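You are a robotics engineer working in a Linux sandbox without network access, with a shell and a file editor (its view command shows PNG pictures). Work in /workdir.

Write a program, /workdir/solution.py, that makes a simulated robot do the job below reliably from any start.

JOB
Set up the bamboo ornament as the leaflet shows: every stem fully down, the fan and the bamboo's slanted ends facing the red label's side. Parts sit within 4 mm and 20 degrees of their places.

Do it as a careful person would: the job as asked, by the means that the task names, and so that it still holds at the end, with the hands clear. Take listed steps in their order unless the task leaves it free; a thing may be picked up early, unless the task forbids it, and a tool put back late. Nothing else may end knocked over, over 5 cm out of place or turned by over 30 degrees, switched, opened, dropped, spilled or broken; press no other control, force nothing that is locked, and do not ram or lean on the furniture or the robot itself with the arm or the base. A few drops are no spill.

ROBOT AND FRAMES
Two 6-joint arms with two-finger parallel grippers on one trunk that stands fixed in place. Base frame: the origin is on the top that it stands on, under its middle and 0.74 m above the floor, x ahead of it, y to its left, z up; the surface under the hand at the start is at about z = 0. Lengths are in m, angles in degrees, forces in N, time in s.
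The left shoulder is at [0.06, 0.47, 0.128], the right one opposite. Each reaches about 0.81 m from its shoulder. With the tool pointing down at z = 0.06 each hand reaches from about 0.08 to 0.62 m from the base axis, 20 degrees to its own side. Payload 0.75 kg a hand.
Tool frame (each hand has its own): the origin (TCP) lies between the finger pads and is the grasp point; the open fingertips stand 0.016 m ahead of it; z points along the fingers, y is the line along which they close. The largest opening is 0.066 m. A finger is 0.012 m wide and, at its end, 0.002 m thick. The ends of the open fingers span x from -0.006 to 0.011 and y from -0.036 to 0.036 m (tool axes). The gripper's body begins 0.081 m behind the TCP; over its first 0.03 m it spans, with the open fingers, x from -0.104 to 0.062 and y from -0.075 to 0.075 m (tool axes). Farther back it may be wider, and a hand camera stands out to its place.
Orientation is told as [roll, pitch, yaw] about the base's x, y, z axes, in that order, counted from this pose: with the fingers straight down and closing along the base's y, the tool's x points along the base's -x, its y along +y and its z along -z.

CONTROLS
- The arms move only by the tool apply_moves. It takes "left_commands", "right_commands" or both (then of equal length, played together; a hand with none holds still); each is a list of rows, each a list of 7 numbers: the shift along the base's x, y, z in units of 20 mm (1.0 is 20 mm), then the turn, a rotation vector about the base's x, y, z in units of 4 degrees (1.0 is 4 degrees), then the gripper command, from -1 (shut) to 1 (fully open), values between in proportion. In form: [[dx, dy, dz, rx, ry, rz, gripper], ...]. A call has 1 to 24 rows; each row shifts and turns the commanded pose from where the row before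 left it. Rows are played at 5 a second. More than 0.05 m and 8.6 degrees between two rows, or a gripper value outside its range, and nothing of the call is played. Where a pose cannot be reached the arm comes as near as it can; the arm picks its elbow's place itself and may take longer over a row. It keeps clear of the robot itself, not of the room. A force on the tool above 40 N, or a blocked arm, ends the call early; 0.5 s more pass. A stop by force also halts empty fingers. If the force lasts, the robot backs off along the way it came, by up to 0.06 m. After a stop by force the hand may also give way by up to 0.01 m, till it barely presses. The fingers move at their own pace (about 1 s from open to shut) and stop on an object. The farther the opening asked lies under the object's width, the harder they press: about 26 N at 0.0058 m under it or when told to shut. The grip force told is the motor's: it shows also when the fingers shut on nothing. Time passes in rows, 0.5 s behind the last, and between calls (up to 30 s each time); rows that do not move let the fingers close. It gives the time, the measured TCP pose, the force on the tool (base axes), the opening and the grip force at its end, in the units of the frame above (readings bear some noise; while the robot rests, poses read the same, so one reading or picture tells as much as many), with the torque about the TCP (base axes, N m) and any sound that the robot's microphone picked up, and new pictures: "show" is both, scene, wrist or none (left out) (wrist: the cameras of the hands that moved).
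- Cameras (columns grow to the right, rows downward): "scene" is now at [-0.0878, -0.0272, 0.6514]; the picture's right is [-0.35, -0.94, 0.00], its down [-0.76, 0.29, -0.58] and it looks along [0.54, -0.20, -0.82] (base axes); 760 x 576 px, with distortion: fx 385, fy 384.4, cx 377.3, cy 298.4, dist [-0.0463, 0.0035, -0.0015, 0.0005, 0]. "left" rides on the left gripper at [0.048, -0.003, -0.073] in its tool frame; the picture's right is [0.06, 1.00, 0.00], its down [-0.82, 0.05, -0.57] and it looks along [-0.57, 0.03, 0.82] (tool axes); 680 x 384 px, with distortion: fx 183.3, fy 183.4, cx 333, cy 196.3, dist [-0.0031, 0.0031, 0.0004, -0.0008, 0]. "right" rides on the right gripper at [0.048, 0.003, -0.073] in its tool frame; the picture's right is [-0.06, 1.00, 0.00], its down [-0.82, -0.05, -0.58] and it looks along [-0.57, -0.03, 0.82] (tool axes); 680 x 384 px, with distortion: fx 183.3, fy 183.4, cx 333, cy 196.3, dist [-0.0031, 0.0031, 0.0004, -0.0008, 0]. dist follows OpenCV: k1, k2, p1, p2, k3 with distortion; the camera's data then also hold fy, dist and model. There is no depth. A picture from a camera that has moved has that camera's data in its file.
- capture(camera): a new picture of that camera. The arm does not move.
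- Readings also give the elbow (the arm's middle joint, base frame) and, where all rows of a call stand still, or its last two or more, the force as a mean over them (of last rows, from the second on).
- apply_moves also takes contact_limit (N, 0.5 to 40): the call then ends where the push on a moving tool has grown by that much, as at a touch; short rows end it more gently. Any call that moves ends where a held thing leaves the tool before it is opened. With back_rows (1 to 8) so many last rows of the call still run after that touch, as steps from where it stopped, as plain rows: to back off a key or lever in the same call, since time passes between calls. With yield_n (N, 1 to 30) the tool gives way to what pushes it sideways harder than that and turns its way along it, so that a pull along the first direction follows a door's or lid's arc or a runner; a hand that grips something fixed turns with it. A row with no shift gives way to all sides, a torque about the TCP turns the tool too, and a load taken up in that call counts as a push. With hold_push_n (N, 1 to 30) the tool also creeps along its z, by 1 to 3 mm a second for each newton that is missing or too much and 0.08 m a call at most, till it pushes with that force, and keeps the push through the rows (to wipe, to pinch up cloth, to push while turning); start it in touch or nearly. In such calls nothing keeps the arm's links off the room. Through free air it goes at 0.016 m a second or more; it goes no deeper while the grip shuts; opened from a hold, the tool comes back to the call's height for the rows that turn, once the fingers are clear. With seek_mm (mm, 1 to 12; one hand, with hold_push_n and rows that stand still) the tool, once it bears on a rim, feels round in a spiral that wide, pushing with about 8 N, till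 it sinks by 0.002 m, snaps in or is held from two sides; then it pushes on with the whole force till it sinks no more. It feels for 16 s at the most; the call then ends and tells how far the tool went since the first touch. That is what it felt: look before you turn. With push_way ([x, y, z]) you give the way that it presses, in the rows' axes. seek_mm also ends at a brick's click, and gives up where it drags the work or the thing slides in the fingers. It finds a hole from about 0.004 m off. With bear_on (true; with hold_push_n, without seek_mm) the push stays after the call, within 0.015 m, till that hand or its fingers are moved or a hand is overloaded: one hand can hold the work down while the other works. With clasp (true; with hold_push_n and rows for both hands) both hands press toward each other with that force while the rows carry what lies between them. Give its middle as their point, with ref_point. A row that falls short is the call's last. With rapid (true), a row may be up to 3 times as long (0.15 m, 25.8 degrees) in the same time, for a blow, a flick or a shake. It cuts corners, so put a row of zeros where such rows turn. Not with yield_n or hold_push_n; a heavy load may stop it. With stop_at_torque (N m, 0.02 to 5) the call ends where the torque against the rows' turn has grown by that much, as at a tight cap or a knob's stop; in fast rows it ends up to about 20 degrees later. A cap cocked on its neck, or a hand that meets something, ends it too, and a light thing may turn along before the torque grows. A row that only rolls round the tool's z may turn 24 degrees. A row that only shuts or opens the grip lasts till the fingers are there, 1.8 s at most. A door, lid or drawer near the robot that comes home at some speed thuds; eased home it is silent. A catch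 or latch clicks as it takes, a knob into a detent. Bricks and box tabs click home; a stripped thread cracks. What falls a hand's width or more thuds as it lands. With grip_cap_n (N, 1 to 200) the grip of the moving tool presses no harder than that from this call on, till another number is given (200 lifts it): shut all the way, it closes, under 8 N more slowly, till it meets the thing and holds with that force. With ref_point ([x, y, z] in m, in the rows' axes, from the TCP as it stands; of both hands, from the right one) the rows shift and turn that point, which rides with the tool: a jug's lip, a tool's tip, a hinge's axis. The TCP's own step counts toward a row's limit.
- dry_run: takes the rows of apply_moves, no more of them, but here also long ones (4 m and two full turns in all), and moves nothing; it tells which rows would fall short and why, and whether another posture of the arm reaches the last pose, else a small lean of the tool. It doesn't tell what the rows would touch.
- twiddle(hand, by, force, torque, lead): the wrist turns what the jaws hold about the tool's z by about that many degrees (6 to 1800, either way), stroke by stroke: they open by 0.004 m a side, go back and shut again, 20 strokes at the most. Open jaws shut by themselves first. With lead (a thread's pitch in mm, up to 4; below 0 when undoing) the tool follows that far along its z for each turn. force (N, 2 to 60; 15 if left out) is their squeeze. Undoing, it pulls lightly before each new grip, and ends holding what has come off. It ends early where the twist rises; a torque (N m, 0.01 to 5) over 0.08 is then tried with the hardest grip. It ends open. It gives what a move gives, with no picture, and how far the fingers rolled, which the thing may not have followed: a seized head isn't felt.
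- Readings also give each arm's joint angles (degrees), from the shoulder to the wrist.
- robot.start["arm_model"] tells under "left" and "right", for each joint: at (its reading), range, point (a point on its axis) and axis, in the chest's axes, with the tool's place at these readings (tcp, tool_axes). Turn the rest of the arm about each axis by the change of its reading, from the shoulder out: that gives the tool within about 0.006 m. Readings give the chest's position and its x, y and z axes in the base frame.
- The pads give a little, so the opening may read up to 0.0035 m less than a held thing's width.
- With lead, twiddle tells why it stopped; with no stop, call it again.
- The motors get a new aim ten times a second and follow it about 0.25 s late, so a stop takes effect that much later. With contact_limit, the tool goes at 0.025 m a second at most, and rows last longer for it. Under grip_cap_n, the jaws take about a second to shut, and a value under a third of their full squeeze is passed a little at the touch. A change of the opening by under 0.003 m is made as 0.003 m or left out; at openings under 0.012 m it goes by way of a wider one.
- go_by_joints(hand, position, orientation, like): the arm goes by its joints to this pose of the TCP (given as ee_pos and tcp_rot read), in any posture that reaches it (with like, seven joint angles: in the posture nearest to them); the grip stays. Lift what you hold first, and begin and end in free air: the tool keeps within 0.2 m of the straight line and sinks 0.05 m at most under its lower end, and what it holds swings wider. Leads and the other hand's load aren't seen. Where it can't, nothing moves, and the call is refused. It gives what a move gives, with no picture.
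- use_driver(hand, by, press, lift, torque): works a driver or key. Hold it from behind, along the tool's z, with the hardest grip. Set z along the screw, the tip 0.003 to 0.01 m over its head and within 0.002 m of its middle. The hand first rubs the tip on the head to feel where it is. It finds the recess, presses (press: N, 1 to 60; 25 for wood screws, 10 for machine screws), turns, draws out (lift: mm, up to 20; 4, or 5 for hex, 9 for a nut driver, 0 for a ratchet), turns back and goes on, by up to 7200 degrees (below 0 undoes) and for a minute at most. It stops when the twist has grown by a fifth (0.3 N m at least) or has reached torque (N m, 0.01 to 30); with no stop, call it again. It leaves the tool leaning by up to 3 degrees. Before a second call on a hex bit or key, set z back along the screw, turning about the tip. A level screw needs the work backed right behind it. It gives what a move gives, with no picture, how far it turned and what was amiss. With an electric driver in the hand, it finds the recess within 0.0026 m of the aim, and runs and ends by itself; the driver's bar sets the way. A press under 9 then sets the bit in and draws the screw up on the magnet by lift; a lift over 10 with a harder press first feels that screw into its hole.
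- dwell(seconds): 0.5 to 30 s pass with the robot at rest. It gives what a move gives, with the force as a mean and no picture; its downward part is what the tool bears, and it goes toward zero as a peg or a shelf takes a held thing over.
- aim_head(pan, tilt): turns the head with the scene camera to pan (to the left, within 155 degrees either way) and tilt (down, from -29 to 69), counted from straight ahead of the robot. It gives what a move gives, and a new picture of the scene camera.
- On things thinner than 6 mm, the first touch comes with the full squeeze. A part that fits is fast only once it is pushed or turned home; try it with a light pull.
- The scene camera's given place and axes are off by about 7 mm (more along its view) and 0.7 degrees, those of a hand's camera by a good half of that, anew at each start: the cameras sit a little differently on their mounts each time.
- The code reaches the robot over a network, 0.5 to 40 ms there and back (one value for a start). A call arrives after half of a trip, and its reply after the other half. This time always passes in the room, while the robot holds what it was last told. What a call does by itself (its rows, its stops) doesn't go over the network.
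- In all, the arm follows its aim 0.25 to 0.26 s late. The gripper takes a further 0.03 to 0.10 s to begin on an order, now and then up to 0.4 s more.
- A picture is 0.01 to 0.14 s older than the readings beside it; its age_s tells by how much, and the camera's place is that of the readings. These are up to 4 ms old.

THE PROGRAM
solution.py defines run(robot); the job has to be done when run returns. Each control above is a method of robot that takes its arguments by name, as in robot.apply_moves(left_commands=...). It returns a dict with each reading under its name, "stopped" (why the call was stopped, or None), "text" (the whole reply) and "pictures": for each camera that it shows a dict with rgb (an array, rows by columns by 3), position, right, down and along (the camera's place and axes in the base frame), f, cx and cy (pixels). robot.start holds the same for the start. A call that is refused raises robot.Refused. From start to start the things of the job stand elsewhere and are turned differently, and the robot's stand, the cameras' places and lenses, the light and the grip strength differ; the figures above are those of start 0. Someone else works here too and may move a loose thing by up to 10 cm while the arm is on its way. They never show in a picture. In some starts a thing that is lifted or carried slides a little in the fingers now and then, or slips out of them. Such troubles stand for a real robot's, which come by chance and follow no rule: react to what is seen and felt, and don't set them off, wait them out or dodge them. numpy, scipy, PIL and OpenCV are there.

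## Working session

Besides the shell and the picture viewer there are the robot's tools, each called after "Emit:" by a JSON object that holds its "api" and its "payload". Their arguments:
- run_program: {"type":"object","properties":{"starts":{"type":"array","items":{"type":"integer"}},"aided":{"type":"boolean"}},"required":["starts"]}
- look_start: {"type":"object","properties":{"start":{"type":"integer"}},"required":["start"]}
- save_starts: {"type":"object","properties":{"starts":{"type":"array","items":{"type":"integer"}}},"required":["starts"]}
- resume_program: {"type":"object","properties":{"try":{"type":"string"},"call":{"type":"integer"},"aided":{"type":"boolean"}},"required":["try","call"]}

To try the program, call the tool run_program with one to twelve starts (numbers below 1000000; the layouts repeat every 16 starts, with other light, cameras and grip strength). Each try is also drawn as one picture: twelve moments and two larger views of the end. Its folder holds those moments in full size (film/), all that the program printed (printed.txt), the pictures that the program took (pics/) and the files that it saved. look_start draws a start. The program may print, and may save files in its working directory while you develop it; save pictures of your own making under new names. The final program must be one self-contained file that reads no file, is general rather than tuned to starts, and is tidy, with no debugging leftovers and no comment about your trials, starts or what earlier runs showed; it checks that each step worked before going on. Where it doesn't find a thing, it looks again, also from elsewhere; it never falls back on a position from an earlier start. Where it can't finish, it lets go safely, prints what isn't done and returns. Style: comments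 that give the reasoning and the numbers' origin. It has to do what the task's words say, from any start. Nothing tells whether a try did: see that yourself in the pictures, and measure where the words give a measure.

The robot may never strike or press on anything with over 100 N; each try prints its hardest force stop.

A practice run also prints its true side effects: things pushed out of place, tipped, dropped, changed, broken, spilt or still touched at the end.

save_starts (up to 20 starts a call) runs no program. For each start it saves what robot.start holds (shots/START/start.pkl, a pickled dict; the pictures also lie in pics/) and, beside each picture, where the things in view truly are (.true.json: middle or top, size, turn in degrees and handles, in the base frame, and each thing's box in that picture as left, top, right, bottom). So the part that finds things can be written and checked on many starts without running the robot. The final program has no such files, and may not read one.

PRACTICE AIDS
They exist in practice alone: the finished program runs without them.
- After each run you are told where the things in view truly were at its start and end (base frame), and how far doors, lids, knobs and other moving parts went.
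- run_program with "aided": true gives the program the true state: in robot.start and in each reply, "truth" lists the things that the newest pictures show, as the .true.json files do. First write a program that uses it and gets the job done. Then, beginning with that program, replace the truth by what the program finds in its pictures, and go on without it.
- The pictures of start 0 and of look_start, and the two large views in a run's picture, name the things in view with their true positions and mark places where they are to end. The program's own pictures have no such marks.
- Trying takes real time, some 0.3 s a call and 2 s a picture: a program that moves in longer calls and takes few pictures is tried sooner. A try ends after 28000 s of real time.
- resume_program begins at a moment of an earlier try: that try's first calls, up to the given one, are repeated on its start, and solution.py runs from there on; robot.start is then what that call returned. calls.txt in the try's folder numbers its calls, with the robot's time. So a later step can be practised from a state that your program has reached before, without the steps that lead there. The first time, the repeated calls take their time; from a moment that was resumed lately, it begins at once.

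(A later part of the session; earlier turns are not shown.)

```bash
cd /workdir && ls -la . src dev && cat build.sh && cat src/a_head.py src/b_kin.py
```

```text
.:
total 276
drwxr-xr-x 10 agent agent  4096 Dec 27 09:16 .
drwxr-xr-x 22 root  root   4096 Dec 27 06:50 ..
-rw-r--r--  1 agent agent   659 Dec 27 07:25 an3.py
-rw-r--r--  1 agent agent   747 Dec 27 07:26 an4.py
-rw-r--r--  1 agent agent  2018 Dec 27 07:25 an5.py
-rwxr-xr-x  1 agent agent   100 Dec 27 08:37 build.sh
-rw-r--r--  1 agent agent  2094 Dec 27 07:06 cal1.py
-rw-r--r--  1 agent agent  2127 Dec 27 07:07 cal2.py
-rw-r--r--  1 agent agent  2038 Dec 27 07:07 cal3.py
drwxr-xr-x  2 agent agent  4096 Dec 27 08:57 dev
-rw-r--r--  1 agent agent   418 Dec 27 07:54 dv.py
-rw-r--r--  1 agent agent  1393 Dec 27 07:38 fake.py
-rw-r--r--  1 agent agent   462 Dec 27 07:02 geo.py
-rw-r--r--  1 agent agent  1689 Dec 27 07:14 grip1.py
-rw-r--r--  1 agent agent  5352 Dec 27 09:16 lib.py
-rw-r--r--  1 agent agent   808 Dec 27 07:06 mont.py
-rw-r--r--  1 agent agent   229 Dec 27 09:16 par.sh
drwxr-xr-x  2 agent agent  4096 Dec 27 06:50 pics
drwxr-xr-x 28 agent agent  4096 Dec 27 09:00 runs
drwxr-xr-x 38 agent agent  4096 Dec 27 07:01 shots
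-rw-r--r--  1 agent agent 71364 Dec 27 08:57 solution.py
drwxr-xr-x  2 agent agent  4096 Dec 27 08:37 src
drwxr-xr-x  2 agent agent  4096 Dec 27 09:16 src_old1
drwxr-xr-x  3 agent agent  4096 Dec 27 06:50 start0
-rw-r--r--  1 agent agent  2204 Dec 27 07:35 t1.py
-rw-r--r--  1 agent agent   288 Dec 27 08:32 t10.py
-rw-r--r--  1 agent agent   865 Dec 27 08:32 t11.py
-rw-r--r--  1 agent agent  2393 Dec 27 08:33 t12.py
-rw-r--r--  1 agent agent   877 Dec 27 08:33 t13.py
-rw-r--r--  1 agent agent   796 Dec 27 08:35 t14.py
-rw-r--r--  1 agent agent   888 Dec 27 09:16 t15.py
-rw-r--r--  1 agent agent   659 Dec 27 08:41 t16.py
-rw-r--r--  1 agent agent  1339 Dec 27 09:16 t17.py
-rw-r--r--  1 agent agent  1436 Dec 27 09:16 t18.py
-rw-r--r--  1 agent agent  1500 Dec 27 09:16 t19.py
-rw-r--r--  1 agent agent  1706 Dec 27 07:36 t2.py
-rw-r--r--  1 agent agent   516 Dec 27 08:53 t20.py
-rw-r--r--  1 agent agent   522 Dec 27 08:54 t21.py
-rw-r--r--  1 agent agent   608 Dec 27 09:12 t22.py
-rw-r--r--  1 agent agent   546 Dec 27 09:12 t23.py
-rw-r--r--  1 agent agent   434 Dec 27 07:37 t3.py
-rw-r--r--  1 agent agent   405 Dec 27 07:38 t4.py
-rw-r--r--  1 agent agent   748 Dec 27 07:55 t5.py
-rw-r--r--  1 agent agent  1163 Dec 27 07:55 t6.py
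-rw-r--r--  1 agent agent   701 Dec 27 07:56 t7.py
-rw-r--r--  1 agent agent  1414 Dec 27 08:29 t8.py
-rw-r--r--  1 agent agent  2332 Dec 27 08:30 t9.py
-rw-r--r--  1 agent agent   820 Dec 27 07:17 tip1.py
-rw-r--r--  1 agent agent   350 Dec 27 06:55 tl.py
drwxr-xr-x  2 agent agent  4096 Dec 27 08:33 v
-rw-r--r--  1 agent agent  2753 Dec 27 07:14 vis0.py

dev:
total 56
drwxr-xr-x  2 agent agent 4096 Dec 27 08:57 .
drwxr-xr-x 10 agent agent 4096 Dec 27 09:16 ..
-rw-r--r--  1 agent agent 2056 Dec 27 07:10 base.py
-rw-r--r--  1 agent agent 1214 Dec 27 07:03 e1.py
-rw-r--r--  1 agent agent 1847 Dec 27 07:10 e2.py
-rw-r--r--  1 agent agent 1846 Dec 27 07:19 e3.py
-rw-r--r--  1 agent agent 8438 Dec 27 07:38 e4.py
-rw-r--r--  1 agent agent 4636 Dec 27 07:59 e5.py
-rw-r--r--  1 agent agent 1742 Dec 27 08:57 e6.py
-rw-r--r--  1 agent agent 3617 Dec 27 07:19 kin.py
-rw-r--r--  1 agent agent  749 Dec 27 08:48 util.py

src:
total 100
drwxr-xr-x  2 agent agent  4096 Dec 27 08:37 .
drwxr-xr-x 10 agent agent  4096 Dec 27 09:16 ..
-rw-r--r--  1 agent agent  2571 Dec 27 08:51 a_head.py
-rw-r--r--  1 agent agent  6696 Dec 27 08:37 b_kin.py
-rw-r--r--  1 agent agent  4936 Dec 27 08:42 bb_looks.py
-rw-r--r--  1 agent agent  9932 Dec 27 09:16 c_parts.py
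-rw-r--r--  1 agent agent 10546 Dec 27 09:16 d_arm.py
-rw-r--r--  1 agent agent 10007 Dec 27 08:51 e_view.py
-rw-r--r--  1 agent agent  5298 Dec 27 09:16 f_scene.py
-rw-r--r--  1 agent agent 18905 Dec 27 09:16 g_find.py
-rw-r--r--  1 agent agent  6508 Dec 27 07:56 h_plan.py
#!/bin/bash
# build.sh extra files...
cd /workdir; export LC_ALL=C; cat src/*.py "$@" > solution.py
from collections import namedtuple
from copy import copy

import cv2
import numpy as np
from scipy.ndimage import map_coordinates
from scipy.optimize import least_squares
from scipy.sparse.csgraph import dijkstra
from scipy.spatial.distance import cdist
from scipy.spatial.transform import Rotation

MM, DEG = 1e-3, np.pi / 180
X, Y, Z = np.eye(3)


class Trouble(Exception):
    """A step did not work; the caller looks again and tries anew."""


# ---------------------------------------------------------------- poses
# A pose is a 4 x 4 matrix. All helpers also take stacks of them.

def pose(rotation=np.eye(3), position=(0, 0, 0)):
    rotation, position = np.asarray(rotation, float), np.asarray(position, float)
    T = np.zeros(np.broadcast_shapes(rotation.shape[:-2], position.shape[:-1]) + (4, 4))
    T[..., :3, :3], T[..., :3, 3], T[..., 3, 3] = rotation, position, 1
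    return T


def shift(position):
    return pose(position=position)


def along(axis, distance):
    return shift(np.multiply.outer(distance, axis))


def turn(axis, angle):
    return twist(np.multiply.outer(angle, np.r_[0, 0, 0, axis]))


def twist(step):
    """The pose of a shift (first three numbers) and a rotation vector (last three)."""
    step = np.asarray(step, float)
    rotation = Rotation.from_rotvec(step[..., 3:].reshape(-1, 3)).as_matrix()
    return pose(rotation.reshape(step.shape[:-1] + (3, 3)), step[..., :3])


def inverse(T):
    back = np.swapaxes(T[..., :3, :3], -1, -2)
    return pose(back, -(back @ T[..., :3, 3:])[..., 0])


def carry(T, points):
    """Points (..., n, 3) given in the frame T, in the frame that T is given in."""
    return points @ np.swapaxes(T[..., :3, :3], -1, -2) + T[..., None, :3, 3]


def difference(start, end):
    """The shift and the rotation vector, in base axes, that lead from one pose to another."""
    rotation = end[..., :3, :3] @ np.swapaxes(start[..., :3, :3], -1, -2)
    vector = Rotation.from_matrix(rotation.reshape(-1, 3, 3)).as_rotvec()
    return np.concatenate([end[..., :3, 3] - start[..., :3, 3],
                           vector.reshape(rotation.shape[:-2] + (3,))], -1)


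def norm(v):
    return np.linalg.norm(v, axis=-1)


def unit(v):
    return v / (norm(v)[..., None] + 1e-12)


def wrapped(angle):
    return (angle + np.pi) % (2 * np.pi) - np.pi


def heading(T):
    return np.arctan2(T[..., 1, 0], T[..., 0, 0])


def grid(*axes):
    """All combinations of the given values, one in each row."""
    return np.stack(np.meshgrid(*axes, indexing="ij"), -1).reshape(-1, len(axes)).astype(float)


# ---------------------------------------------------------------- the arm's geometry
# Link lengths and the upper arm's crank are those of robot.start["arm_model"]. The joint limits
# are its ranges less a reserve; the wrist is kept bent one way, clear of its singular posture,
# so that every tool pose has one posture and the robot's own choice agrees with ours.
UPPER_ARM, CRANK, FOREARM, WRIST_TO_TCP = 0.30594, 11.31 * DEG, 0.3, 0.19974
SHOULDERS = {"left": np.array([0.06, 0.47, 0.128]), "right": np.array([0.06, -0.47, 0.128])}
LOWEST = np.array([-165, -96, 22, -162, 14, -162]) * DEG
HIGHEST = np.array([165, 65, 170, 162, 120, 162]) * DEG
WIDEST = 0.066


def links(q, shoulder):
    """Tool pose, elbow and wrist for joint angles q (..., 6)."""
    upper = turn(Z, q[..., 0]) @ turn(Y, q[..., 1] + CRANK)
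    fore = upper @ turn(Y, q[..., 2] - CRANK)
    tool = fore @ turn(Z, q[..., 3]) @ turn(Y, q[..., 4]) @ turn(Z, q[..., 5])
    elbow = shoulder + UPPER_ARM * upper[..., :3, 2]
    wrist = elbow + FOREARM * fore[..., :3, 2]
    tool[..., :3, 3] = wrist + WRIST_TO_TCP * tool[..., :3, 2]
    return tool, elbow, wrist


def posture(tool, shoulder):
    """Joint angles for tool poses, and how far they keep from the limits (below 0: no way)."""
    wrist = tool[..., :3, 3] - WRIST_TO_TCP * tool[..., :3, 2] - shoulder
    waist = np.arctan2(wrist[..., 1], wrist[..., 0])
    cosine = (norm(wrist) ** 2 - UPPER_ARM ** 2 - FOREARM ** 2) / (2 * UPPER_ARM * FOREARM)
    bend = np.arccos(np.clip(cosine, -1, 1))
    lean = (np.arctan2(norm(wrist[..., :2]), wrist[..., 2])
            - np.arctan2(FOREARM * np.sin(bend), UPPER_ARM + FOREARM * np.cos(bend)))
    hand = turn(Y, -lean - bend) @ turn(Z, -waist) @ tool
    q = np.stack([waist, lean - CRANK, bend + CRANK,
                  np.arctan2(hand[..., 1, 2], hand[..., 0, 2]),
                  np.arccos(np.clip(hand[..., 2, 2], -1, 1)),
                  np.arctan2(hand[..., 2, 1], -hand[..., 2, 0])], -1)
    return q, np.minimum(q - LOWEST, HIGHEST - q).min(-1)


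def tool_facing(azimuth, tilt):
    """The tool tilted from straight down toward an azimuth, its camera on the lower side."""
    return turn(Z, azimuth) @ turn(Y, np.pi - np.asarray(tilt))


# The gripper as balls (x, y, z, radius in mm, tool axes), from the task's figures and from
# pictures of one hand taken by the other. A finger is a wedge: (z, from x, to x, thickness).
FINGER = [(15, -3, 8, 2.5), (10, -4.5, 9.5, 4), (4, -7, 11.5, 6), (-3, -9.5, 13.5, 8.5),
          (-12, -13, 16.5, 11.5), (-23, -17, 20, 15.5), (-35, -22, 24, 19.5),
          (-47, -25, 27, 23), (-65, -21, 22, 26)]
FINGER_BALLS = MM * np.array([(x, t / 2, z, t / 2) for z, x0, x1, t in FINGER for x in
                              np.linspace(x0 + t / 2, x1 - t / 2, 3 if z < 0 else 4)])
BODY_BALLS = MM * np.array(
    [(x, y, -86, 12) for x in (-11, 12) for y in np.linspace(-66, 66, 9)]      # finger rail
    + [(-30, y, -86, 12) for y in (-18, 0, 18)] + [(-50, 0, -100, 16)]        # bracket
    + [(-86, 0, -116, 33), (48, 0, -82, 19), (32, 0, -92, 12)]                # both cameras
    + [(-10, 0, -113, 33), (-5, 0, -145, 32), (0, 0, -175, 34), (0, 0, -200, 36)])  # to the wrist


def gripper_balls(opening):
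    """(n, 4) in tool axes, the fingers first."""
    finger = FINGER_BALLS + [0, opening / 2, 0, 0]
    return np.vstack([finger, finger * [1, -1, 1, 1], BODY_BALLS])


def arm_balls(q, shoulder, on_tool):
    """Centres (..., n, 3) and radii (n) of the whole arm, with the given balls on its tool."""
    tool, elbow, wrist = links(q, shoulder)
    fore = np.linspace(0, 0.86, 7)[:, None]
    upper = np.linspace(0.45, 0.85, 4)[:, None]
    centres = np.concatenate([carry(tool, on_tool[:, :3]),
                              elbow[..., None, :] * (1 - fore) + wrist[..., None, :] * fore,
                              shoulder * (1 - upper) + elbow[..., None, :] * upper], -2)
    return centres, np.r_[on_tool[:, 3], [0.045] * 7, [0.055] * 4]


# ---------------------------------------------------------------- obstacles

class Solid:
    """A box with rounded upright edges; fully rounded, a cylinder. Sizes in mm, in its frame.
    Its top may be cut off at a slant, down by `slant` mm toward -y, or be domed."""

    def __init__(self, frame, x, y, z, rounding=0.0, slant=0.0, dome=0.0):
        spans = MM * np.array([x, y, z], float)
        self.half = (spans[:, 1] - spans[:, 0]) / 2
        self.frame = frame @ shift(spans.mean(1))
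        self.rounding, self.slant, self.dome = rounding * MM, slant * MM, dome * MM
        self.extent = np.abs(self.frame[:3, :3]) @ self.half

    def distance(self, points):
        local = (points - self.frame[:3, 3]) @ self.frame[:3, :3]
        beyond = np.abs(local) - self.half
        side = corner_distance(beyond[:, 0], beyond[:, 1], self.rounding)
        distance = corner_distance(side, beyond[:, 2], self.dome)
        if self.slant:
            normal = unit(np.array([0, -self.slant, 2 * self.half[1]]))
            distance = np.maximum(distance, (local - self.half) @ normal)
        return distance


def corner_distance(a, b, radius):
    a, b = a + radius, b + radius
    return np.hypot(np.maximum(a, 0), np.maximum(b, 0)) + np.minimum(np.maximum(a, b), 0) - radius


def cylinder(frame, radius, z, **top):
    return Solid(frame, (-radius, radius), (-radius, radius), z, radius, **top)


AMPLE = 0.03  # gaps are not worked out beyond this


def gaps(centres, radii, solids, balls=None):
    """The gap between each ball and the nearest solid, or the nearest of some other balls."""
    points = centres.reshape(-1, 3)
    size = np.broadcast_to(radii, centres.shape[:-1]).ravel()
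    gap = np.full(len(points), AMPLE)
    columns = np.ascontiguousarray(points.T)

    def within(middle, extent):
        near = np.flatnonzero(np.abs(columns[2] - middle[2]) < size + (extent[2] + AMPLE))
        for i in (1, 0):
            near = near[np.abs(columns[i, near] - middle[i]) < size[near] + (extent[i] + AMPLE)]
        return near

    for solid in solids:
        near = within(solid.frame[:3, 3], solid.extent)
        if len(near):
            gap[near] = np.minimum(gap[near], solid.distance(points[near]) - size[near])
    if balls is not None:
        others, other_radii = balls
        low, high = (others - other_radii[:, None]).min(0), (others + other_radii[:, None]).max(0)
        near = within((low + high) / 2, (high - low) / 2)
        for some in np.array_split(near, len(near) // 4000 + 1):
            apart = cdist(points[some], others) - other_radii
            gap[some] = np.minimum(gap[some], apart.min(1) - size[some])
    return gap.reshape(centres.shape[:-1])
```

```bash
cd /workdir && cat src/bb_looks.py src/c_parts.py src/d_arm.py
```

```text
# ---------------------------------------------------------------- how things look
# Each pixel gets a bit for every colour that it could be. The ranges of hue (degrees), saturation
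# and brightness hold about nine in ten pixels of that surface, in light and in shade.
COLOUR_RANGES = [
    ((46, 102), (0.56, 1), (14, 170)),    # bamboo
    ((74, 140), (0.2, 0.64), (8, 160)),   # pine needles, the kale's outer leaves
    ((25, 48), (0.85, 1), (60, 255)),     # the fan
    ((-2, 12), (0.55, 1), (30, 255)),     # berries, the fan's sun, the label
    ((-23, -1), (0.3, 0.95), (40, 255)),  # plum blossom
    ((-80, -22), (0.3, 1), (25, 255)),    # kale
    ((10, 29), (0.33, 0.85), (18, 175)),  # stems
    ((27, 62), (0.22, 0.84), (100, 255)),  # light wood, the bamboos' cut
    ((-120, 240), (0, 0.25), (125, 255)),  # paper, the base's top
    ((5, 45), (0.3, 0.8), (30, 215)),     # the leaflet's brown pictures
    ((-120, 240), (0, 1), (0, 75))]       # holes, deep shade, the robot
GREEN, NEEDLES, GOLD, RED, PINK, PURPLE, BROWN, WOOD, PALE, PRINT, DARK, OPEN = (
    1 << bit for bit in range(len(COLOUR_RANGES) + 1))  # OPEN: not covered by the own fingers
PART_COLOURS = GREEN | NEEDLES | GOLD | RED | PINK | PURPLE


def colour_bits(rgb):
    hsv = cv2.cvtColor(cv2.GaussianBlur(rgb.astype(np.float32), (3, 3), 0.6), cv2.COLOR_RGB2HSV)
    hsv[..., 0] = (hsv[..., 0] + 120) % 360 - 120
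    bits = np.zeros(rgb.shape[:2], np.uint16)
    for bit, ranges in enumerate(COLOUR_RANGES):
        bits |= (cv2.inRange(hsv, *zip(*ranges)) > 0).astype(np.uint16) << bit
    return bits


def ring(radius, z, count=24, slope=0.0, start=0.0):
    angle = (np.arange(count) + start) * 2 * np.pi / count
    x, y = radius * np.cos(angle), radius * np.sin(angle)
    return np.c_[x, y, z + slope * y]


class Look:
    """A thing's appearance, given in mm in its own frame.
    Patches are bits of its surface, for finding it: each has a place, an area (as a vector along
    its normal), the colours that speak for it and those that say nothing. They come in numbered
    sections, which all count alike.
    Points around it are such that its main colour has to end before them.
    Pieces are convex hulls of points, whose outlines serve to measure it. `rough` says how far
    the real outline strays from theirs; one with a `normal` is a flat face, seen from that side."""

    Piece = namedtuple("Piece", "points colours rough normal")

    def __init__(self, colour=0):
        self.colour = colour
        self.points, self.areas, self.around = np.zeros((3, 0, 3), np.float32)
        self.good, self.idle, self.sections = np.zeros((3, 0), np.uint16)
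        self.pieces = []

    def add_patches(self, section, points, areas, good, idle=0):
        self.sections = np.append(self.sections, np.full(len(points), section))
        self.points = np.vstack([self.points, MM * points], dtype=np.float32)
        self.areas = np.vstack([self.areas, np.broadcast_to(areas, points.shape)], dtype=np.float32)
        self.good = np.append(self.good, np.full(len(points), good, np.uint16))
        self.idle = np.append(self.idle, np.full(len(points), idle, np.uint16))

    def add_around(self, *points):
        self.around = np.vstack([self.around, *(MM * np.array(p) for p in points)], dtype=np.float32)

    def add_piece(self, points, colours, rough, normal=None):
        colours = np.broadcast_to(colours, len(points)).astype(np.uint16)
        self.pieces.append(self.Piece(MM * points, colours, rough * MM, normal))

    def add_round_patches(self, section, profile, count, good, idle=0, keep=None):
        """Of the surface turned from a profile [(z, radius)], a ring of them every 7 mm or so."""
        for (z0, r0), (z1, r1) in zip(profile, profile[1:]):
            rings = max(1, round(np.hypot(z1 - z0, r1 - r0) / 7))
            for n in range(rings):
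                z, r = z0 + (z1 - z0) * (n + 0.5) / rings, r0 + (r1 - r0) * (n + 0.5) / rings
                start = 0.382 * len(self.points) / count  # staggered by the golden angle
                points = ring(max(r - 1, 0), z, count, start=start)
                areas = ring(z1 - z0, r0 - r1, count, start=start)
                kept = keep(points) if keep else slice(None)
                self.add_patches(section, points[kept], areas[kept] * 2 * np.pi * r / count / rings,
                                 good, idle)

    def add_flat_patches(self, section, frame, x, y, step, good, idle=0):
        """Of a rectangle in the x-y plane of a frame (whose position is in mm as well)."""
        counts = [max(1, round((high - low) / step)) for low, high in (x, y)]
        points = grid(*(np.linspace(low, high, 2 * count + 1)[1::2]
                        for (low, high), count in zip((x, y), counts)), [0])
        area = (x[1] - x[0]) * (y[1] - y[0]) / len(points)
        self.add_patches(section, carry(frame, points), area * frame[:3, 2], good, idle)


# ---------------------------------------------------------------- the ornament
# Sizes in mm, measured on the parts. The base's frame lies on the table under its middle with
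# the red label toward -y. A part's frame lies in its foot with z along its stem; the fan and the
# bamboos' slanted ends face its -y, so a part in its place is turned just like the base.
BASE_HALF, BASE_TOP, RIM_TOP, HOLE_FLOOR = 75, 65, 68, 35
HOLE_DEPTH = BASE_TOP - HOLE_FLOOR
STEM, CANE = 5.8, 13.8  # radii of the sprigs' stems and of the bamboos
HOLES = MM * np.array([(17, 5), (-17, 5), (0, 40), (-51, 44), (51, 44),
                       (55, -8), (-55, -8), (28, -46), (-28, -46)])
HOLE_RADII = MM * np.array([14.4] * 3 + [6.4] * 6)
HOLE_MOUTHS = np.c_[HOLES, np.full(len(HOLES), BASE_TOP * MM)]


CUT, BORE = 40, 9.0  # the slanted end's drop from back to front, and the radius of its hollow
STEM_PROFILE = [(0, 4.6), (1.5, STEM), (52, STEM)]


class Kind:
    """A sort of part: a round stem up to the neck, and above it a head of the given radius.
    `faces` is the number of its sides that may face the label; 0 if that does not matter."""

    faces, depth = 0, None

    def __init__(self, name, length, neck, stem, head, colour):
        self.name, self.length, self.neck, self.stem, self.head = name, length, neck, stem, head
        self.colour, self.look = colour, Look(colour)
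        self.heart = (neck + length) / 2  # the middle of what has that colour

    def add_stem(self, head_colours):
        # Its lowest 30 mm may be in a hole, so wood says nothing there.
        self.look.add_round_patches(0, [(0, STEM), (30, STEM)], 4, BROWN, head_colours | WOOD)
        self.look.add_round_patches(0, [(30, STEM), (52, STEM)], 5, BROWN, head_colours)
        self.look.add_piece(np.vstack([ring(r, z) for z, r in STEM_PROFILE]), BROWN | DARK, 0.15)

    def stem_balls(self):
        return [(0, 0, z, self.stem) for z in np.arange(self.stem, self.neck, self.stem + 3)]


class Bamboo(Kind):
    faces = 1

    def __init__(self, name, length):
        super().__init__(name, length, length - CUT, CANE, CANE, GREEN)
        self.heart = length / 2 - 5
        slope, middle = CUT / 2 / CANE, length - CUT / 2
        normal = unit(np.array([0, -slope, 1]))
        waist = (self.neck + 15) / 2
        self.look.add_round_patches(0, [(0, CANE), (30, CANE)], 4, GREEN, WOOD | PALE)
        self.look.add_round_patches(0, [(30, CANE), (waist, CANE)], 5, GREEN)
        self.look.add_round_patches(1, [(waist, CANE), (self.neck - 10, CANE)], 5, GREEN)
        self.look.add_round_patches(2, [(self.neck - 10, CANE), (length, CANE)], 10, GREEN,
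                                    keep=lambda p: p[:, 2] < middle + slope * p[:, 1] - 2)
        self.look.add_patches(2, ring(11.6, middle, 14, slope), 60 * normal, WOOD | PALE)
        self.look.add_patches(2, ring(5.5, middle, 6, slope), 60 * normal, WOOD | BROWN | PRINT, DARK)
        self.look.add_around(ring(CANE + 8, 45, 5), ring(8, length + 2, 6, slope), ring(8, length + 15, 6))
        rim, skin = ring(CANE, middle, 24, slope), GREEN | DARK | BROWN  # it mirrors the wood
        self.look.add_piece(np.vstack([ring(CANE - 1.2, 0), ring(CANE, 1.5), rim]),
                            np.repeat([skin, skin, skin | WOOD | PALE], 24), 0.15)
        self.look.add_piece(rim, WOOD | PALE, 0.3, normal)
        self.look.add_piece(ring(BORE, middle, 24, slope), 0, 0.2, normal)

    def solids(self, frame):
        return [cylinder(frame, CANE, (0, self.length), slant=CUT)]

    def balls(self):
        """(n, 4) in the part's frame, the foot first."""
        return MM * np.array(self.stem_balls() + [(0, 0, self.neck + 2, CANE),
                                                  (0, 4, self.length - 22, 11), (0, 8, self.length - 8, 7)])


class Sprig(Kind):
    """Its head is given as a profile [(z, radius)]."""

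    def __init__(self, name, profile, colour, other_colours=0, rough=1.8):
        super().__init__(name, profile[-1][0], profile[0][0], STEM, max(r for _, r in profile), colour)
        self.add_stem(colour | other_colours)
        profile = [(self.neck, 0)] + profile + [(self.length, 0)]
        self.look.add_round_patches(1, profile[:4], 7, colour | other_colours)
        self.look.add_round_patches(2, profile[3:], 7, colour, other_colours)
        self.look.add_around(ring(self.head + 7, self.heart, 8), ring(6, self.length + 8, 3),
                             ring(12, self.neck - 10, 3))
        self.look.add_piece(np.vstack([ring(r, z) for z, r in profile[1:-1]]), colour | other_colours, rough)

    def solids(self, frame):
        return [cylinder(frame, STEM, (0, self.neck + 4)),
                cylinder(frame, self.head, (self.neck, self.length), dome=7)]

    def balls(self):
        end = min(self.head, (self.length - self.neck) / 2)
        return MM * np.array(self.stem_balls() + [
            (0, 0, z, self.head) for z in np.linspace(self.neck + end, self.length - end, 4)])


class Fan(Kind):
    """A plate, `depth` thick either way: a sector of 40 mm radius and 86 degrees from the stem's
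    top, with a red sun on both faces."""

    faces, depth = 2, 2

    def __init__(self, name):
        super().__init__(name, 90, 56, STEM, 27, GOLD)
        self.add_stem(GOLD | RED)
        self.heart = 76
        radius, angle = grid([15, 22, 29, 36], np.linspace(-36, 36, 6) * DEG).T
        arc = np.linspace(-43, 43, 9) * DEG
        rim = np.c_[39 * np.sin(arc), 0 * arc, 50 + 39 * np.cos(arc)]
        for side in (-1, 1):
            points = np.c_[radius * np.sin(angle), 0 * angle + 2 * side, 50 + radius * np.cos(angle)]
            sun = np.hypot(points[:, 0], points[:, 2] - 76) < 7.3
            areas = np.outer(radius * 1.75, side * Y)
            self.look.add_patches(1, points[~sun], areas[~sun], GOLD, RED)
            self.look.add_patches(2, ring(4, 0, 5)[:, [0, 2, 1]] + [0, 2 * side, 76], 30 * side * Y, RED)
        self.look.add_patches(1, rim, 35 * (rim - 50 * Z) / 40, GOLD, WOOD)
        self.look.add_around(rim * 1.2 - 10 * Z, grid([-12, 12], [-12, 12], [76]), ring(18, 52, 4))
        plate = np.vstack([rim, [(-4, 0, 55.5), (4, 0, 55.5)]])
        self.look.add_piece(np.vstack([plate - 1.7 * Y, plate + 1.7 * Y]), GOLD, 0.5)

    def solids(self, frame):
        thick = (-self.depth, self.depth)
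        return [cylinder(frame, STEM, (0, self.neck)), Solid(frame, (-16, 16), thick, (self.neck, 90)),
                Solid(frame, (-self.head, self.head), thick, (68, 85))]

    def balls(self):
        return MM * np.array(self.stem_balls() + [(0, 0, 68, 9)]
                             + [(x, 0, 85 - x * x / 60, 6) for x in range(-22, 23, 11)])


SHORT, MIDDLE, TALL = Bamboo("short bamboo", 125), Bamboo("middle bamboo", 155), Bamboo("tall bamboo", 185)
PINE = Sprig("pine sprig", [(60, 4), (78, 12.5), (95, 14), (114, 13.5), (126, 6)], NEEDLES)
BERRY = Sprig("berry sprig", [(61, 6), (68, 12.8), (90, 13), (103, 12.5), (115, 5)], RED)
PLUM = Sprig("plum blossom sprig", [(62, 5), (69, 10.5), (95, 11), (116, 10.5), (124, 5)], PINK)
KALE = Sprig("kale rosette", [(50, 14.5), (58, 20.7), (66, 21.5), (73, 15.5), (77, 8)], PURPLE, NEEDLES, 1.2)
FAN = Fan("gold fan")
ORDER = [SHORT, MIDDLE, TALL, PINE, PINE, BERRY, PLUM, FAN, KALE]  # the leaflet's, and HOLES'


def block_look(half_x, half_y, height):
    """The outline of a wooden block and of its top."""
    look = Look(WOOD)
    look.add_around(grid([-half_x - 8, half_x + 8], np.linspace(-half_y, half_y, 5), [height]),
                    grid(np.linspace(-half_x, half_x, 5), [-half_y - 8, half_y + 8], [height]))
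    top = grid([-half_x, half_x], [-half_y, half_y], [height])
    look.add_piece(np.vstack([top, top * [1, 1, 0]]), WOOD | PALE | BROWN | GOLD, 0.5)
    look.add_piece(top, WOOD | PALE, 0.25, Z)
    return look


def base_look():
    look = block_look(BASE_HALF, BASE_HALF, RIM_TOP)
    for quarter in range(4):
        side = turn(Z, quarter * 90 * DEG)
        wall = side @ shift(-BASE_HALF * Y) @ turn(X, 90 * DEG)
        look.add_flat_patches(0, side @ shift(RIM_TOP * Z), (-75, 68), (-74, -68), 14, WOOD, PART_COLOURS)
        look.add_flat_patches(1, side @ shift(BASE_TOP * Z), (-62, 62), (-66, -56), 20, PALE | WOOD, PART_COLOURS)
        look.add_flat_patches(2, wall, (-75, 75), (2, 14), 20, WOOD | GOLD | BROWN)
        look.add_flat_patches(3, wall, (-24, 24), (24, 44), 12, WOOD | GOLD | BROWN if quarter else RED)
    for mouth, radius in zip(HOLE_MOUTHS / MM, HOLE_RADII / MM):
        look.add_patches(4, mouth + ring(0.5 * radius, 0, 3), 50 * Z, DARK | BROWN | PART_COLOURS)
        look.add_piece(mouth + ring(radius, 0), 0, 0.1, Z)  # no colour: just darker than around
    return look


STAND_TOP, STAND_FLOOR = 28, 6


def stand_look(half_x, half_y):
    look = block_look(half_x, half_y, STAND_TOP)
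    look.add_flat_patches(0, shift(STAND_TOP * Z), (-half_x, half_x), (-half_y, half_y), 11,
                          WOOD, PART_COLOURS | BROWN)
    return look


# The leaflet's frame lies in the middle of its lower edge, its face toward -y.
LEAFLET_HALF, LEAFLET_SLOPE, LEAFLET_LEAN = 210, 300, 28 * DEG


def leaflet_look():
    """Its three brown pictures, and the blank paper around them."""
    look, sheet = Look(), shift([-5, 0, 0]) @ turn(X, 90 * DEG - LEAFLET_LEAN)
    for x, y in ((92, 190), (20, 120)), ((-12, 55), (25, 55)), ((-188, -128), (168, 212)):
        look.add_flat_patches(0, sheet, x, y, 14, PRINT, PART_COLOURS)
    for x, y in (((-205, 205), (3, 14)), ((66, 84), (14, 125)), ((196, 208), (14, 280)),
                 ((-40, -22), (14, 135)), ((-208, -198), (14, 240)), ((-205, -120), (226, 238)),
                 ((-205, 205), (140, 148))):
        look.add_flat_patches(1, sheet, x, y, 16, PALE)
    return look


BASE_LOOK, LEAFLET_LOOK = base_look(), leaflet_look()
STANDS = {half: stand_look(*half) for half in ((83, 64), (64, 64))}  # the bamboos', the sprigs'


# ---------------------------------------------------------------- moving an arm

class Arm:
    """One arm. Its readings are off by some mm and degrees; `errors` holds what explains that:
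    six joint offsets, a shift of the shoulder, and a shift and a turn of the camera on its mount.
    Everything outside this class is in true poses and true joint angles."""

    ERROR_SIZES = np.r_[np.array([1, 0.5, 0.5, 2.5, 1.5, 2.5]) * DEG, [2.5 * MM] * 3,
                        [3 * MM] * 3, [0.4 * DEG] * 3]
    LEVERS = np.array([0.6, 0.6, 0.5, 0.25, 0.3, 0.13])  # how far each joint moves the hand, m/rad
    # Friction holds a joint till its command leads it by about this much (measured; on the low side).
    SLACK = np.array([0.25, 0.5, 0.4, 0.1, 0.1, 0.15]) * DEG

    def __init__(self, robot, side, scene):
        self.robot, self.side, self.scene = robot, side, scene
        self.other, self.errors = None, np.zeros(len(self.ERROR_SIZES))
        self.opening = WIDEST  # as told to the fingers
        self.load = None       # the Part in the fingers
        self.take_reading(robot.start)
        self.aim = self.q      # the joint angles last commanded, counted as they are read
        picture = robot.start["pictures"][side]
        axes = np.array([picture["right"], picture["down"], picture["along"]]).T
        camera = pose(Rotation.from_matrix(axes).as_matrix(), picture["position"])
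        self.mount = inverse(self.reading[1]) @ camera
        self.lens = Lens(picture)

    def take_reading(self, reply):
        joints = np.delete(reply[self.side + "_joint angles"], 2) * DEG
        if self.side == "left":
            joints *= [-1, 1, 1, -1, 1, -1]  # its rolling joints count the other way
        rotation = Rotation.from_euler("xyz", reply[self.side + "_tcp_rot"], degrees=True)
        self.reading = joints, pose(rotation.as_matrix() @ np.diag([-1, 1, -1]),
                                    reply[self.side + "_ee_pos"])
        self.width = reply[self.side + "_gripper_width"]
        self.force = np.array(reply[self.side + "_wrist_force"])

    def true_tool(self, joints, read_tool, errors):
        shoulder = SHOULDERS[self.side]
        return (links(joints + errors[:6], shoulder + errors[6:9])[0]
                @ inverse(links(joints, shoulder)[0]) @ read_tool)

    @property
    def shoulder(self):
        return SHOULDERS[self.side] + self.errors[6:9]

    @property
    def camera(self):
        """The camera's pose on the tool."""
        return self.mount @ twist(self.errors[9:])

    @property
    def tool(self):
        return self.true_tool(*self.reading, self.errors)

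    @property
    def q(self):
        return posture(self.tool, self.shoulder)[0]

    def on_tool(self):
        """The balls that ride on the tool as it is now, its load among them."""
        balls = gripper_balls(self.width)
        return np.vstack([balls, self.load.balls_in(self.load.grip)]) if self.load else balls

    def balls(self):
        return arm_balls(self.q, self.shoulder, self.on_tool())

    def clearance(self, q, on_tool=None, solids=None, shun_other=True):
        """The least gap to anything in postures q. Parts far from the TCP count as a little
        bigger, since a degree or two of sag moves them more."""
        on_tool = self.on_tool() if on_tool is None else on_tool
        centres, radii = arm_balls(q, self.shoulder, on_tool)
        count = len(on_tool)
        radii[:count] += 0.03 * norm(on_tool[:, :3])
        gap = gaps(centres, radii, self.scene.obstacles() if solids is None else solids,
                   self.other.balls() if shun_other else None).min(-1)
        own = norm(centres[..., :count:3, None, :] - centres[..., None, -4:, :])
        return np.minimum(gap, (own - radii[:count:3, None] - radii[-4:]).min((-1, -2)))

    def call(self, control, **arguments):
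        reply = getattr(self.robot, control)(**arguments)
        self.take_reading(reply)
        self.other.take_reading(reply)
        return reply

    def rows(self, postures):
        """Rows through these postures. They count from where the arm is read to be, so its sag
        is carried along. Where a joint turns round, its command crosses the slack at once."""
        path = np.vstack([self.q, postures]) - self.errors[:6]
        leads = [np.clip(self.aim - path[0], -self.SLACK, self.SLACK)]
        for step in np.diff(path, axis=0):
            leads.append(np.clip(leads[-1] + 5 * step, -self.SLACK, self.SLACK))
        self.aim = path[-1] + leads[-1]
        read = links(path + leads, SHOULDERS[self.side])[0]
        steps = difference(read[:-1], read[1:]) / ([20 * MM] * 3 + [4 * DEG] * 3)
        return [[*map(float, step), self.grip_command] for step in steps]

    @property
    def grip_command(self):
        return float(np.clip(2 * self.opening / WIDEST - 1, -1, 1))

    def still(self, count):
        return [[0.0] * 6 + [self.grip_command]] * count

    def play(self, rows, picture=False):
        """Plays rows; gives a View from their end if asked. A stop, or a load lost, is Trouble."""
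        rows = rows + self.still(2 if picture else 0)
        for first in range(0, len(rows), 24):
            last = first + 24 >= len(rows)
            reply = self.call("apply_moves", show="wrist" if picture and last else "none",
                              **{self.side + "_commands": rows[first:first + 24]})
            if reply["stopped"]:
                self.aim = self.q - self.errors[:6]
                raise Trouble(f"the {self.side} arm was stopped: {reply['stopped']}")
        return View(self, reply) if picture else None

    def look(self):
        return View(self, self.call("capture", camera=self.side))

    def line(self, goal, step=10 * MM):
        """Postures that take the tool straight to a pose."""
        start = self.tool
        way = difference(start, goal)
        count = int(np.ceil(max(norm(way[:3]) / step, norm(way[3:]) / (5 * DEG), 1)))
        steps = twist(np.linspace(0, 1, count + 1)[1:, None] * way)
        poses = pose(steps[:, :3, :3] @ start[:3, :3], steps[:, :3, 3] + start[:3, 3])
        return posture(poses, self.shoulder)[0]

    def glide(self, goal, picture=False):
        return self.play(self.rows(self.line(goal)), picture)

    def nudge(self, offset):
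        self.glide(shift(offset) @ self.tool)

    def settle(self, goal, within):
        """Works the tool in on a pose, as friction leaves it short. `within`: mm along its axes."""
        for _ in range(5):
            miss = difference(ORIGIN, inverse(goal) @ self.tool)
            if (np.abs(miss[:3]) < np.multiply(within, MM)).all() and norm(miss[3:]) < 1.5 * DEG:
                return
            self.glide(goal)

    def set_opening(self, opening):
        self.opening = opening
        self.play(self.still(1))

    def route(self, goal, rng):
        """Postures from here to a goal, joined by straight runs in the joints that keep clear of
        everything: the shortest way through random stops, its legs checked only as needed."""
        ends = np.array([self.q, goal])
        on_tool, solids = self.on_tool(), self.scene.obstacles()
        at_ends = self.clearance(ends, on_tool, solids)

        def free(q):
            # Near its ends a way may be as tight as they are; it has to open up from there.
            away = norm((q[:, None] - ends) * self.LEVERS)
            needed = np.minimum((at_ends - 3 * MM + 0.06 * away).min(1), 18 * MM)
            return self.clearance(q, on_tool, solids) >= needed

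        def leg_free(a, b):
            count = int(np.abs(b - a) @ self.LEVERS / (15 * MM)) + 3
            return free(np.linspace(a, b, count)).all()

        if leg_free(*ends):
            return ends
        for spread in (1, 2):
            share = np.clip(rng.uniform(-0.4, 1.4, (400, 1)), 0, 1)
            tools = links(ends[0] * (1 - share) + ends[1] * share, self.shoulder)[0]
            size = rng.uniform(0.1, 1, (400, 1))
            tools[:, :3, 3] += size * (rng.normal(0, 0.05 * spread, (400, 3)) + 0.17 * Z)
            tools = tools @ twist(size * rng.normal(0, [0] * 3 + [0.25 * spread] * 3, (400, 6)))
            stops, room = posture(tools, self.shoulder)
            stops = stops[room > 0]
            stops = np.vstack([ends, stops[free(stops)][:120]])
            length = cdist(stops * self.LEVERS, stops * self.LEVERS) ** 1.1 + 0.03
            checked = np.zeros(length.shape, bool)
            length[0, 1] = length[1, 0] = np.inf
            for _ in range(250):
                total, before = dijkstra(length, indices=0, return_predecessors=True)
                if not np.isfinite(total[1]):
                    break
                way = [1]
                while way[-1]:
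                    way.append(before[way[-1]])
                for a, b in zip(way, way[1:]):
                    if not checked[a, b] and not leg_free(stops[a], stops[b]):
                        length[a, b] = length[b, a] = np.inf
                        break
                    checked[a, b] = checked[b, a] = True
                else:
                    return stops[way[::-1]]
        raise Trouble(f"no free way for the {self.side} arm")

    def travel(self, goal, picture=False):
        """Goes to a posture around the obstacles, slowly at both ends."""
        way = self.route(goal, self.scene.rng)
        fine = np.vstack([np.linspace(a, b, 40)[1:] for a, b in zip(way, way[1:])])
        fine = np.vstack([way[:1], fine])
        tools = links(fine, self.shoulder)[0]
        steps = difference(tools[:-1], tools[1:])
        # A row is at most 32 mm, 7.5 degrees of the tool and 10 degrees of any joint.
        time = np.r_[0, np.cumsum(np.max([norm(steps[:, :3]) / (32 * MM),
                                          norm(steps[:, 3:]) / (7.5 * DEG),
                                          np.abs(np.diff(fine, axis=0)).max(1) / (10 * DEG)], 0))]
        pace = np.minimum(1, 0.4 * (1 + np.arange(int(time[-1]) + 3)))
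        pace = np.minimum(pace, pace[::-1])
        ticks = np.cumsum(pace) / pace.sum() * time[-1]
        postures = np.stack([np.interp(ticks, time, joint) for joint in fine.T], 1)
        return self.play(self.rows(postures), picture)

    def park(self):
        """Goes high over its own side of the table, out of the other arm's way."""
        tool = shift([0.27, SHOULDERS[self.side][1], 0.36]) @ tool_facing(0, 0)
        goal = posture(tool, self.shoulder)[0]
        if np.abs(goal - self.q).max() > 6 * DEG:
            self.travel(goal)
```

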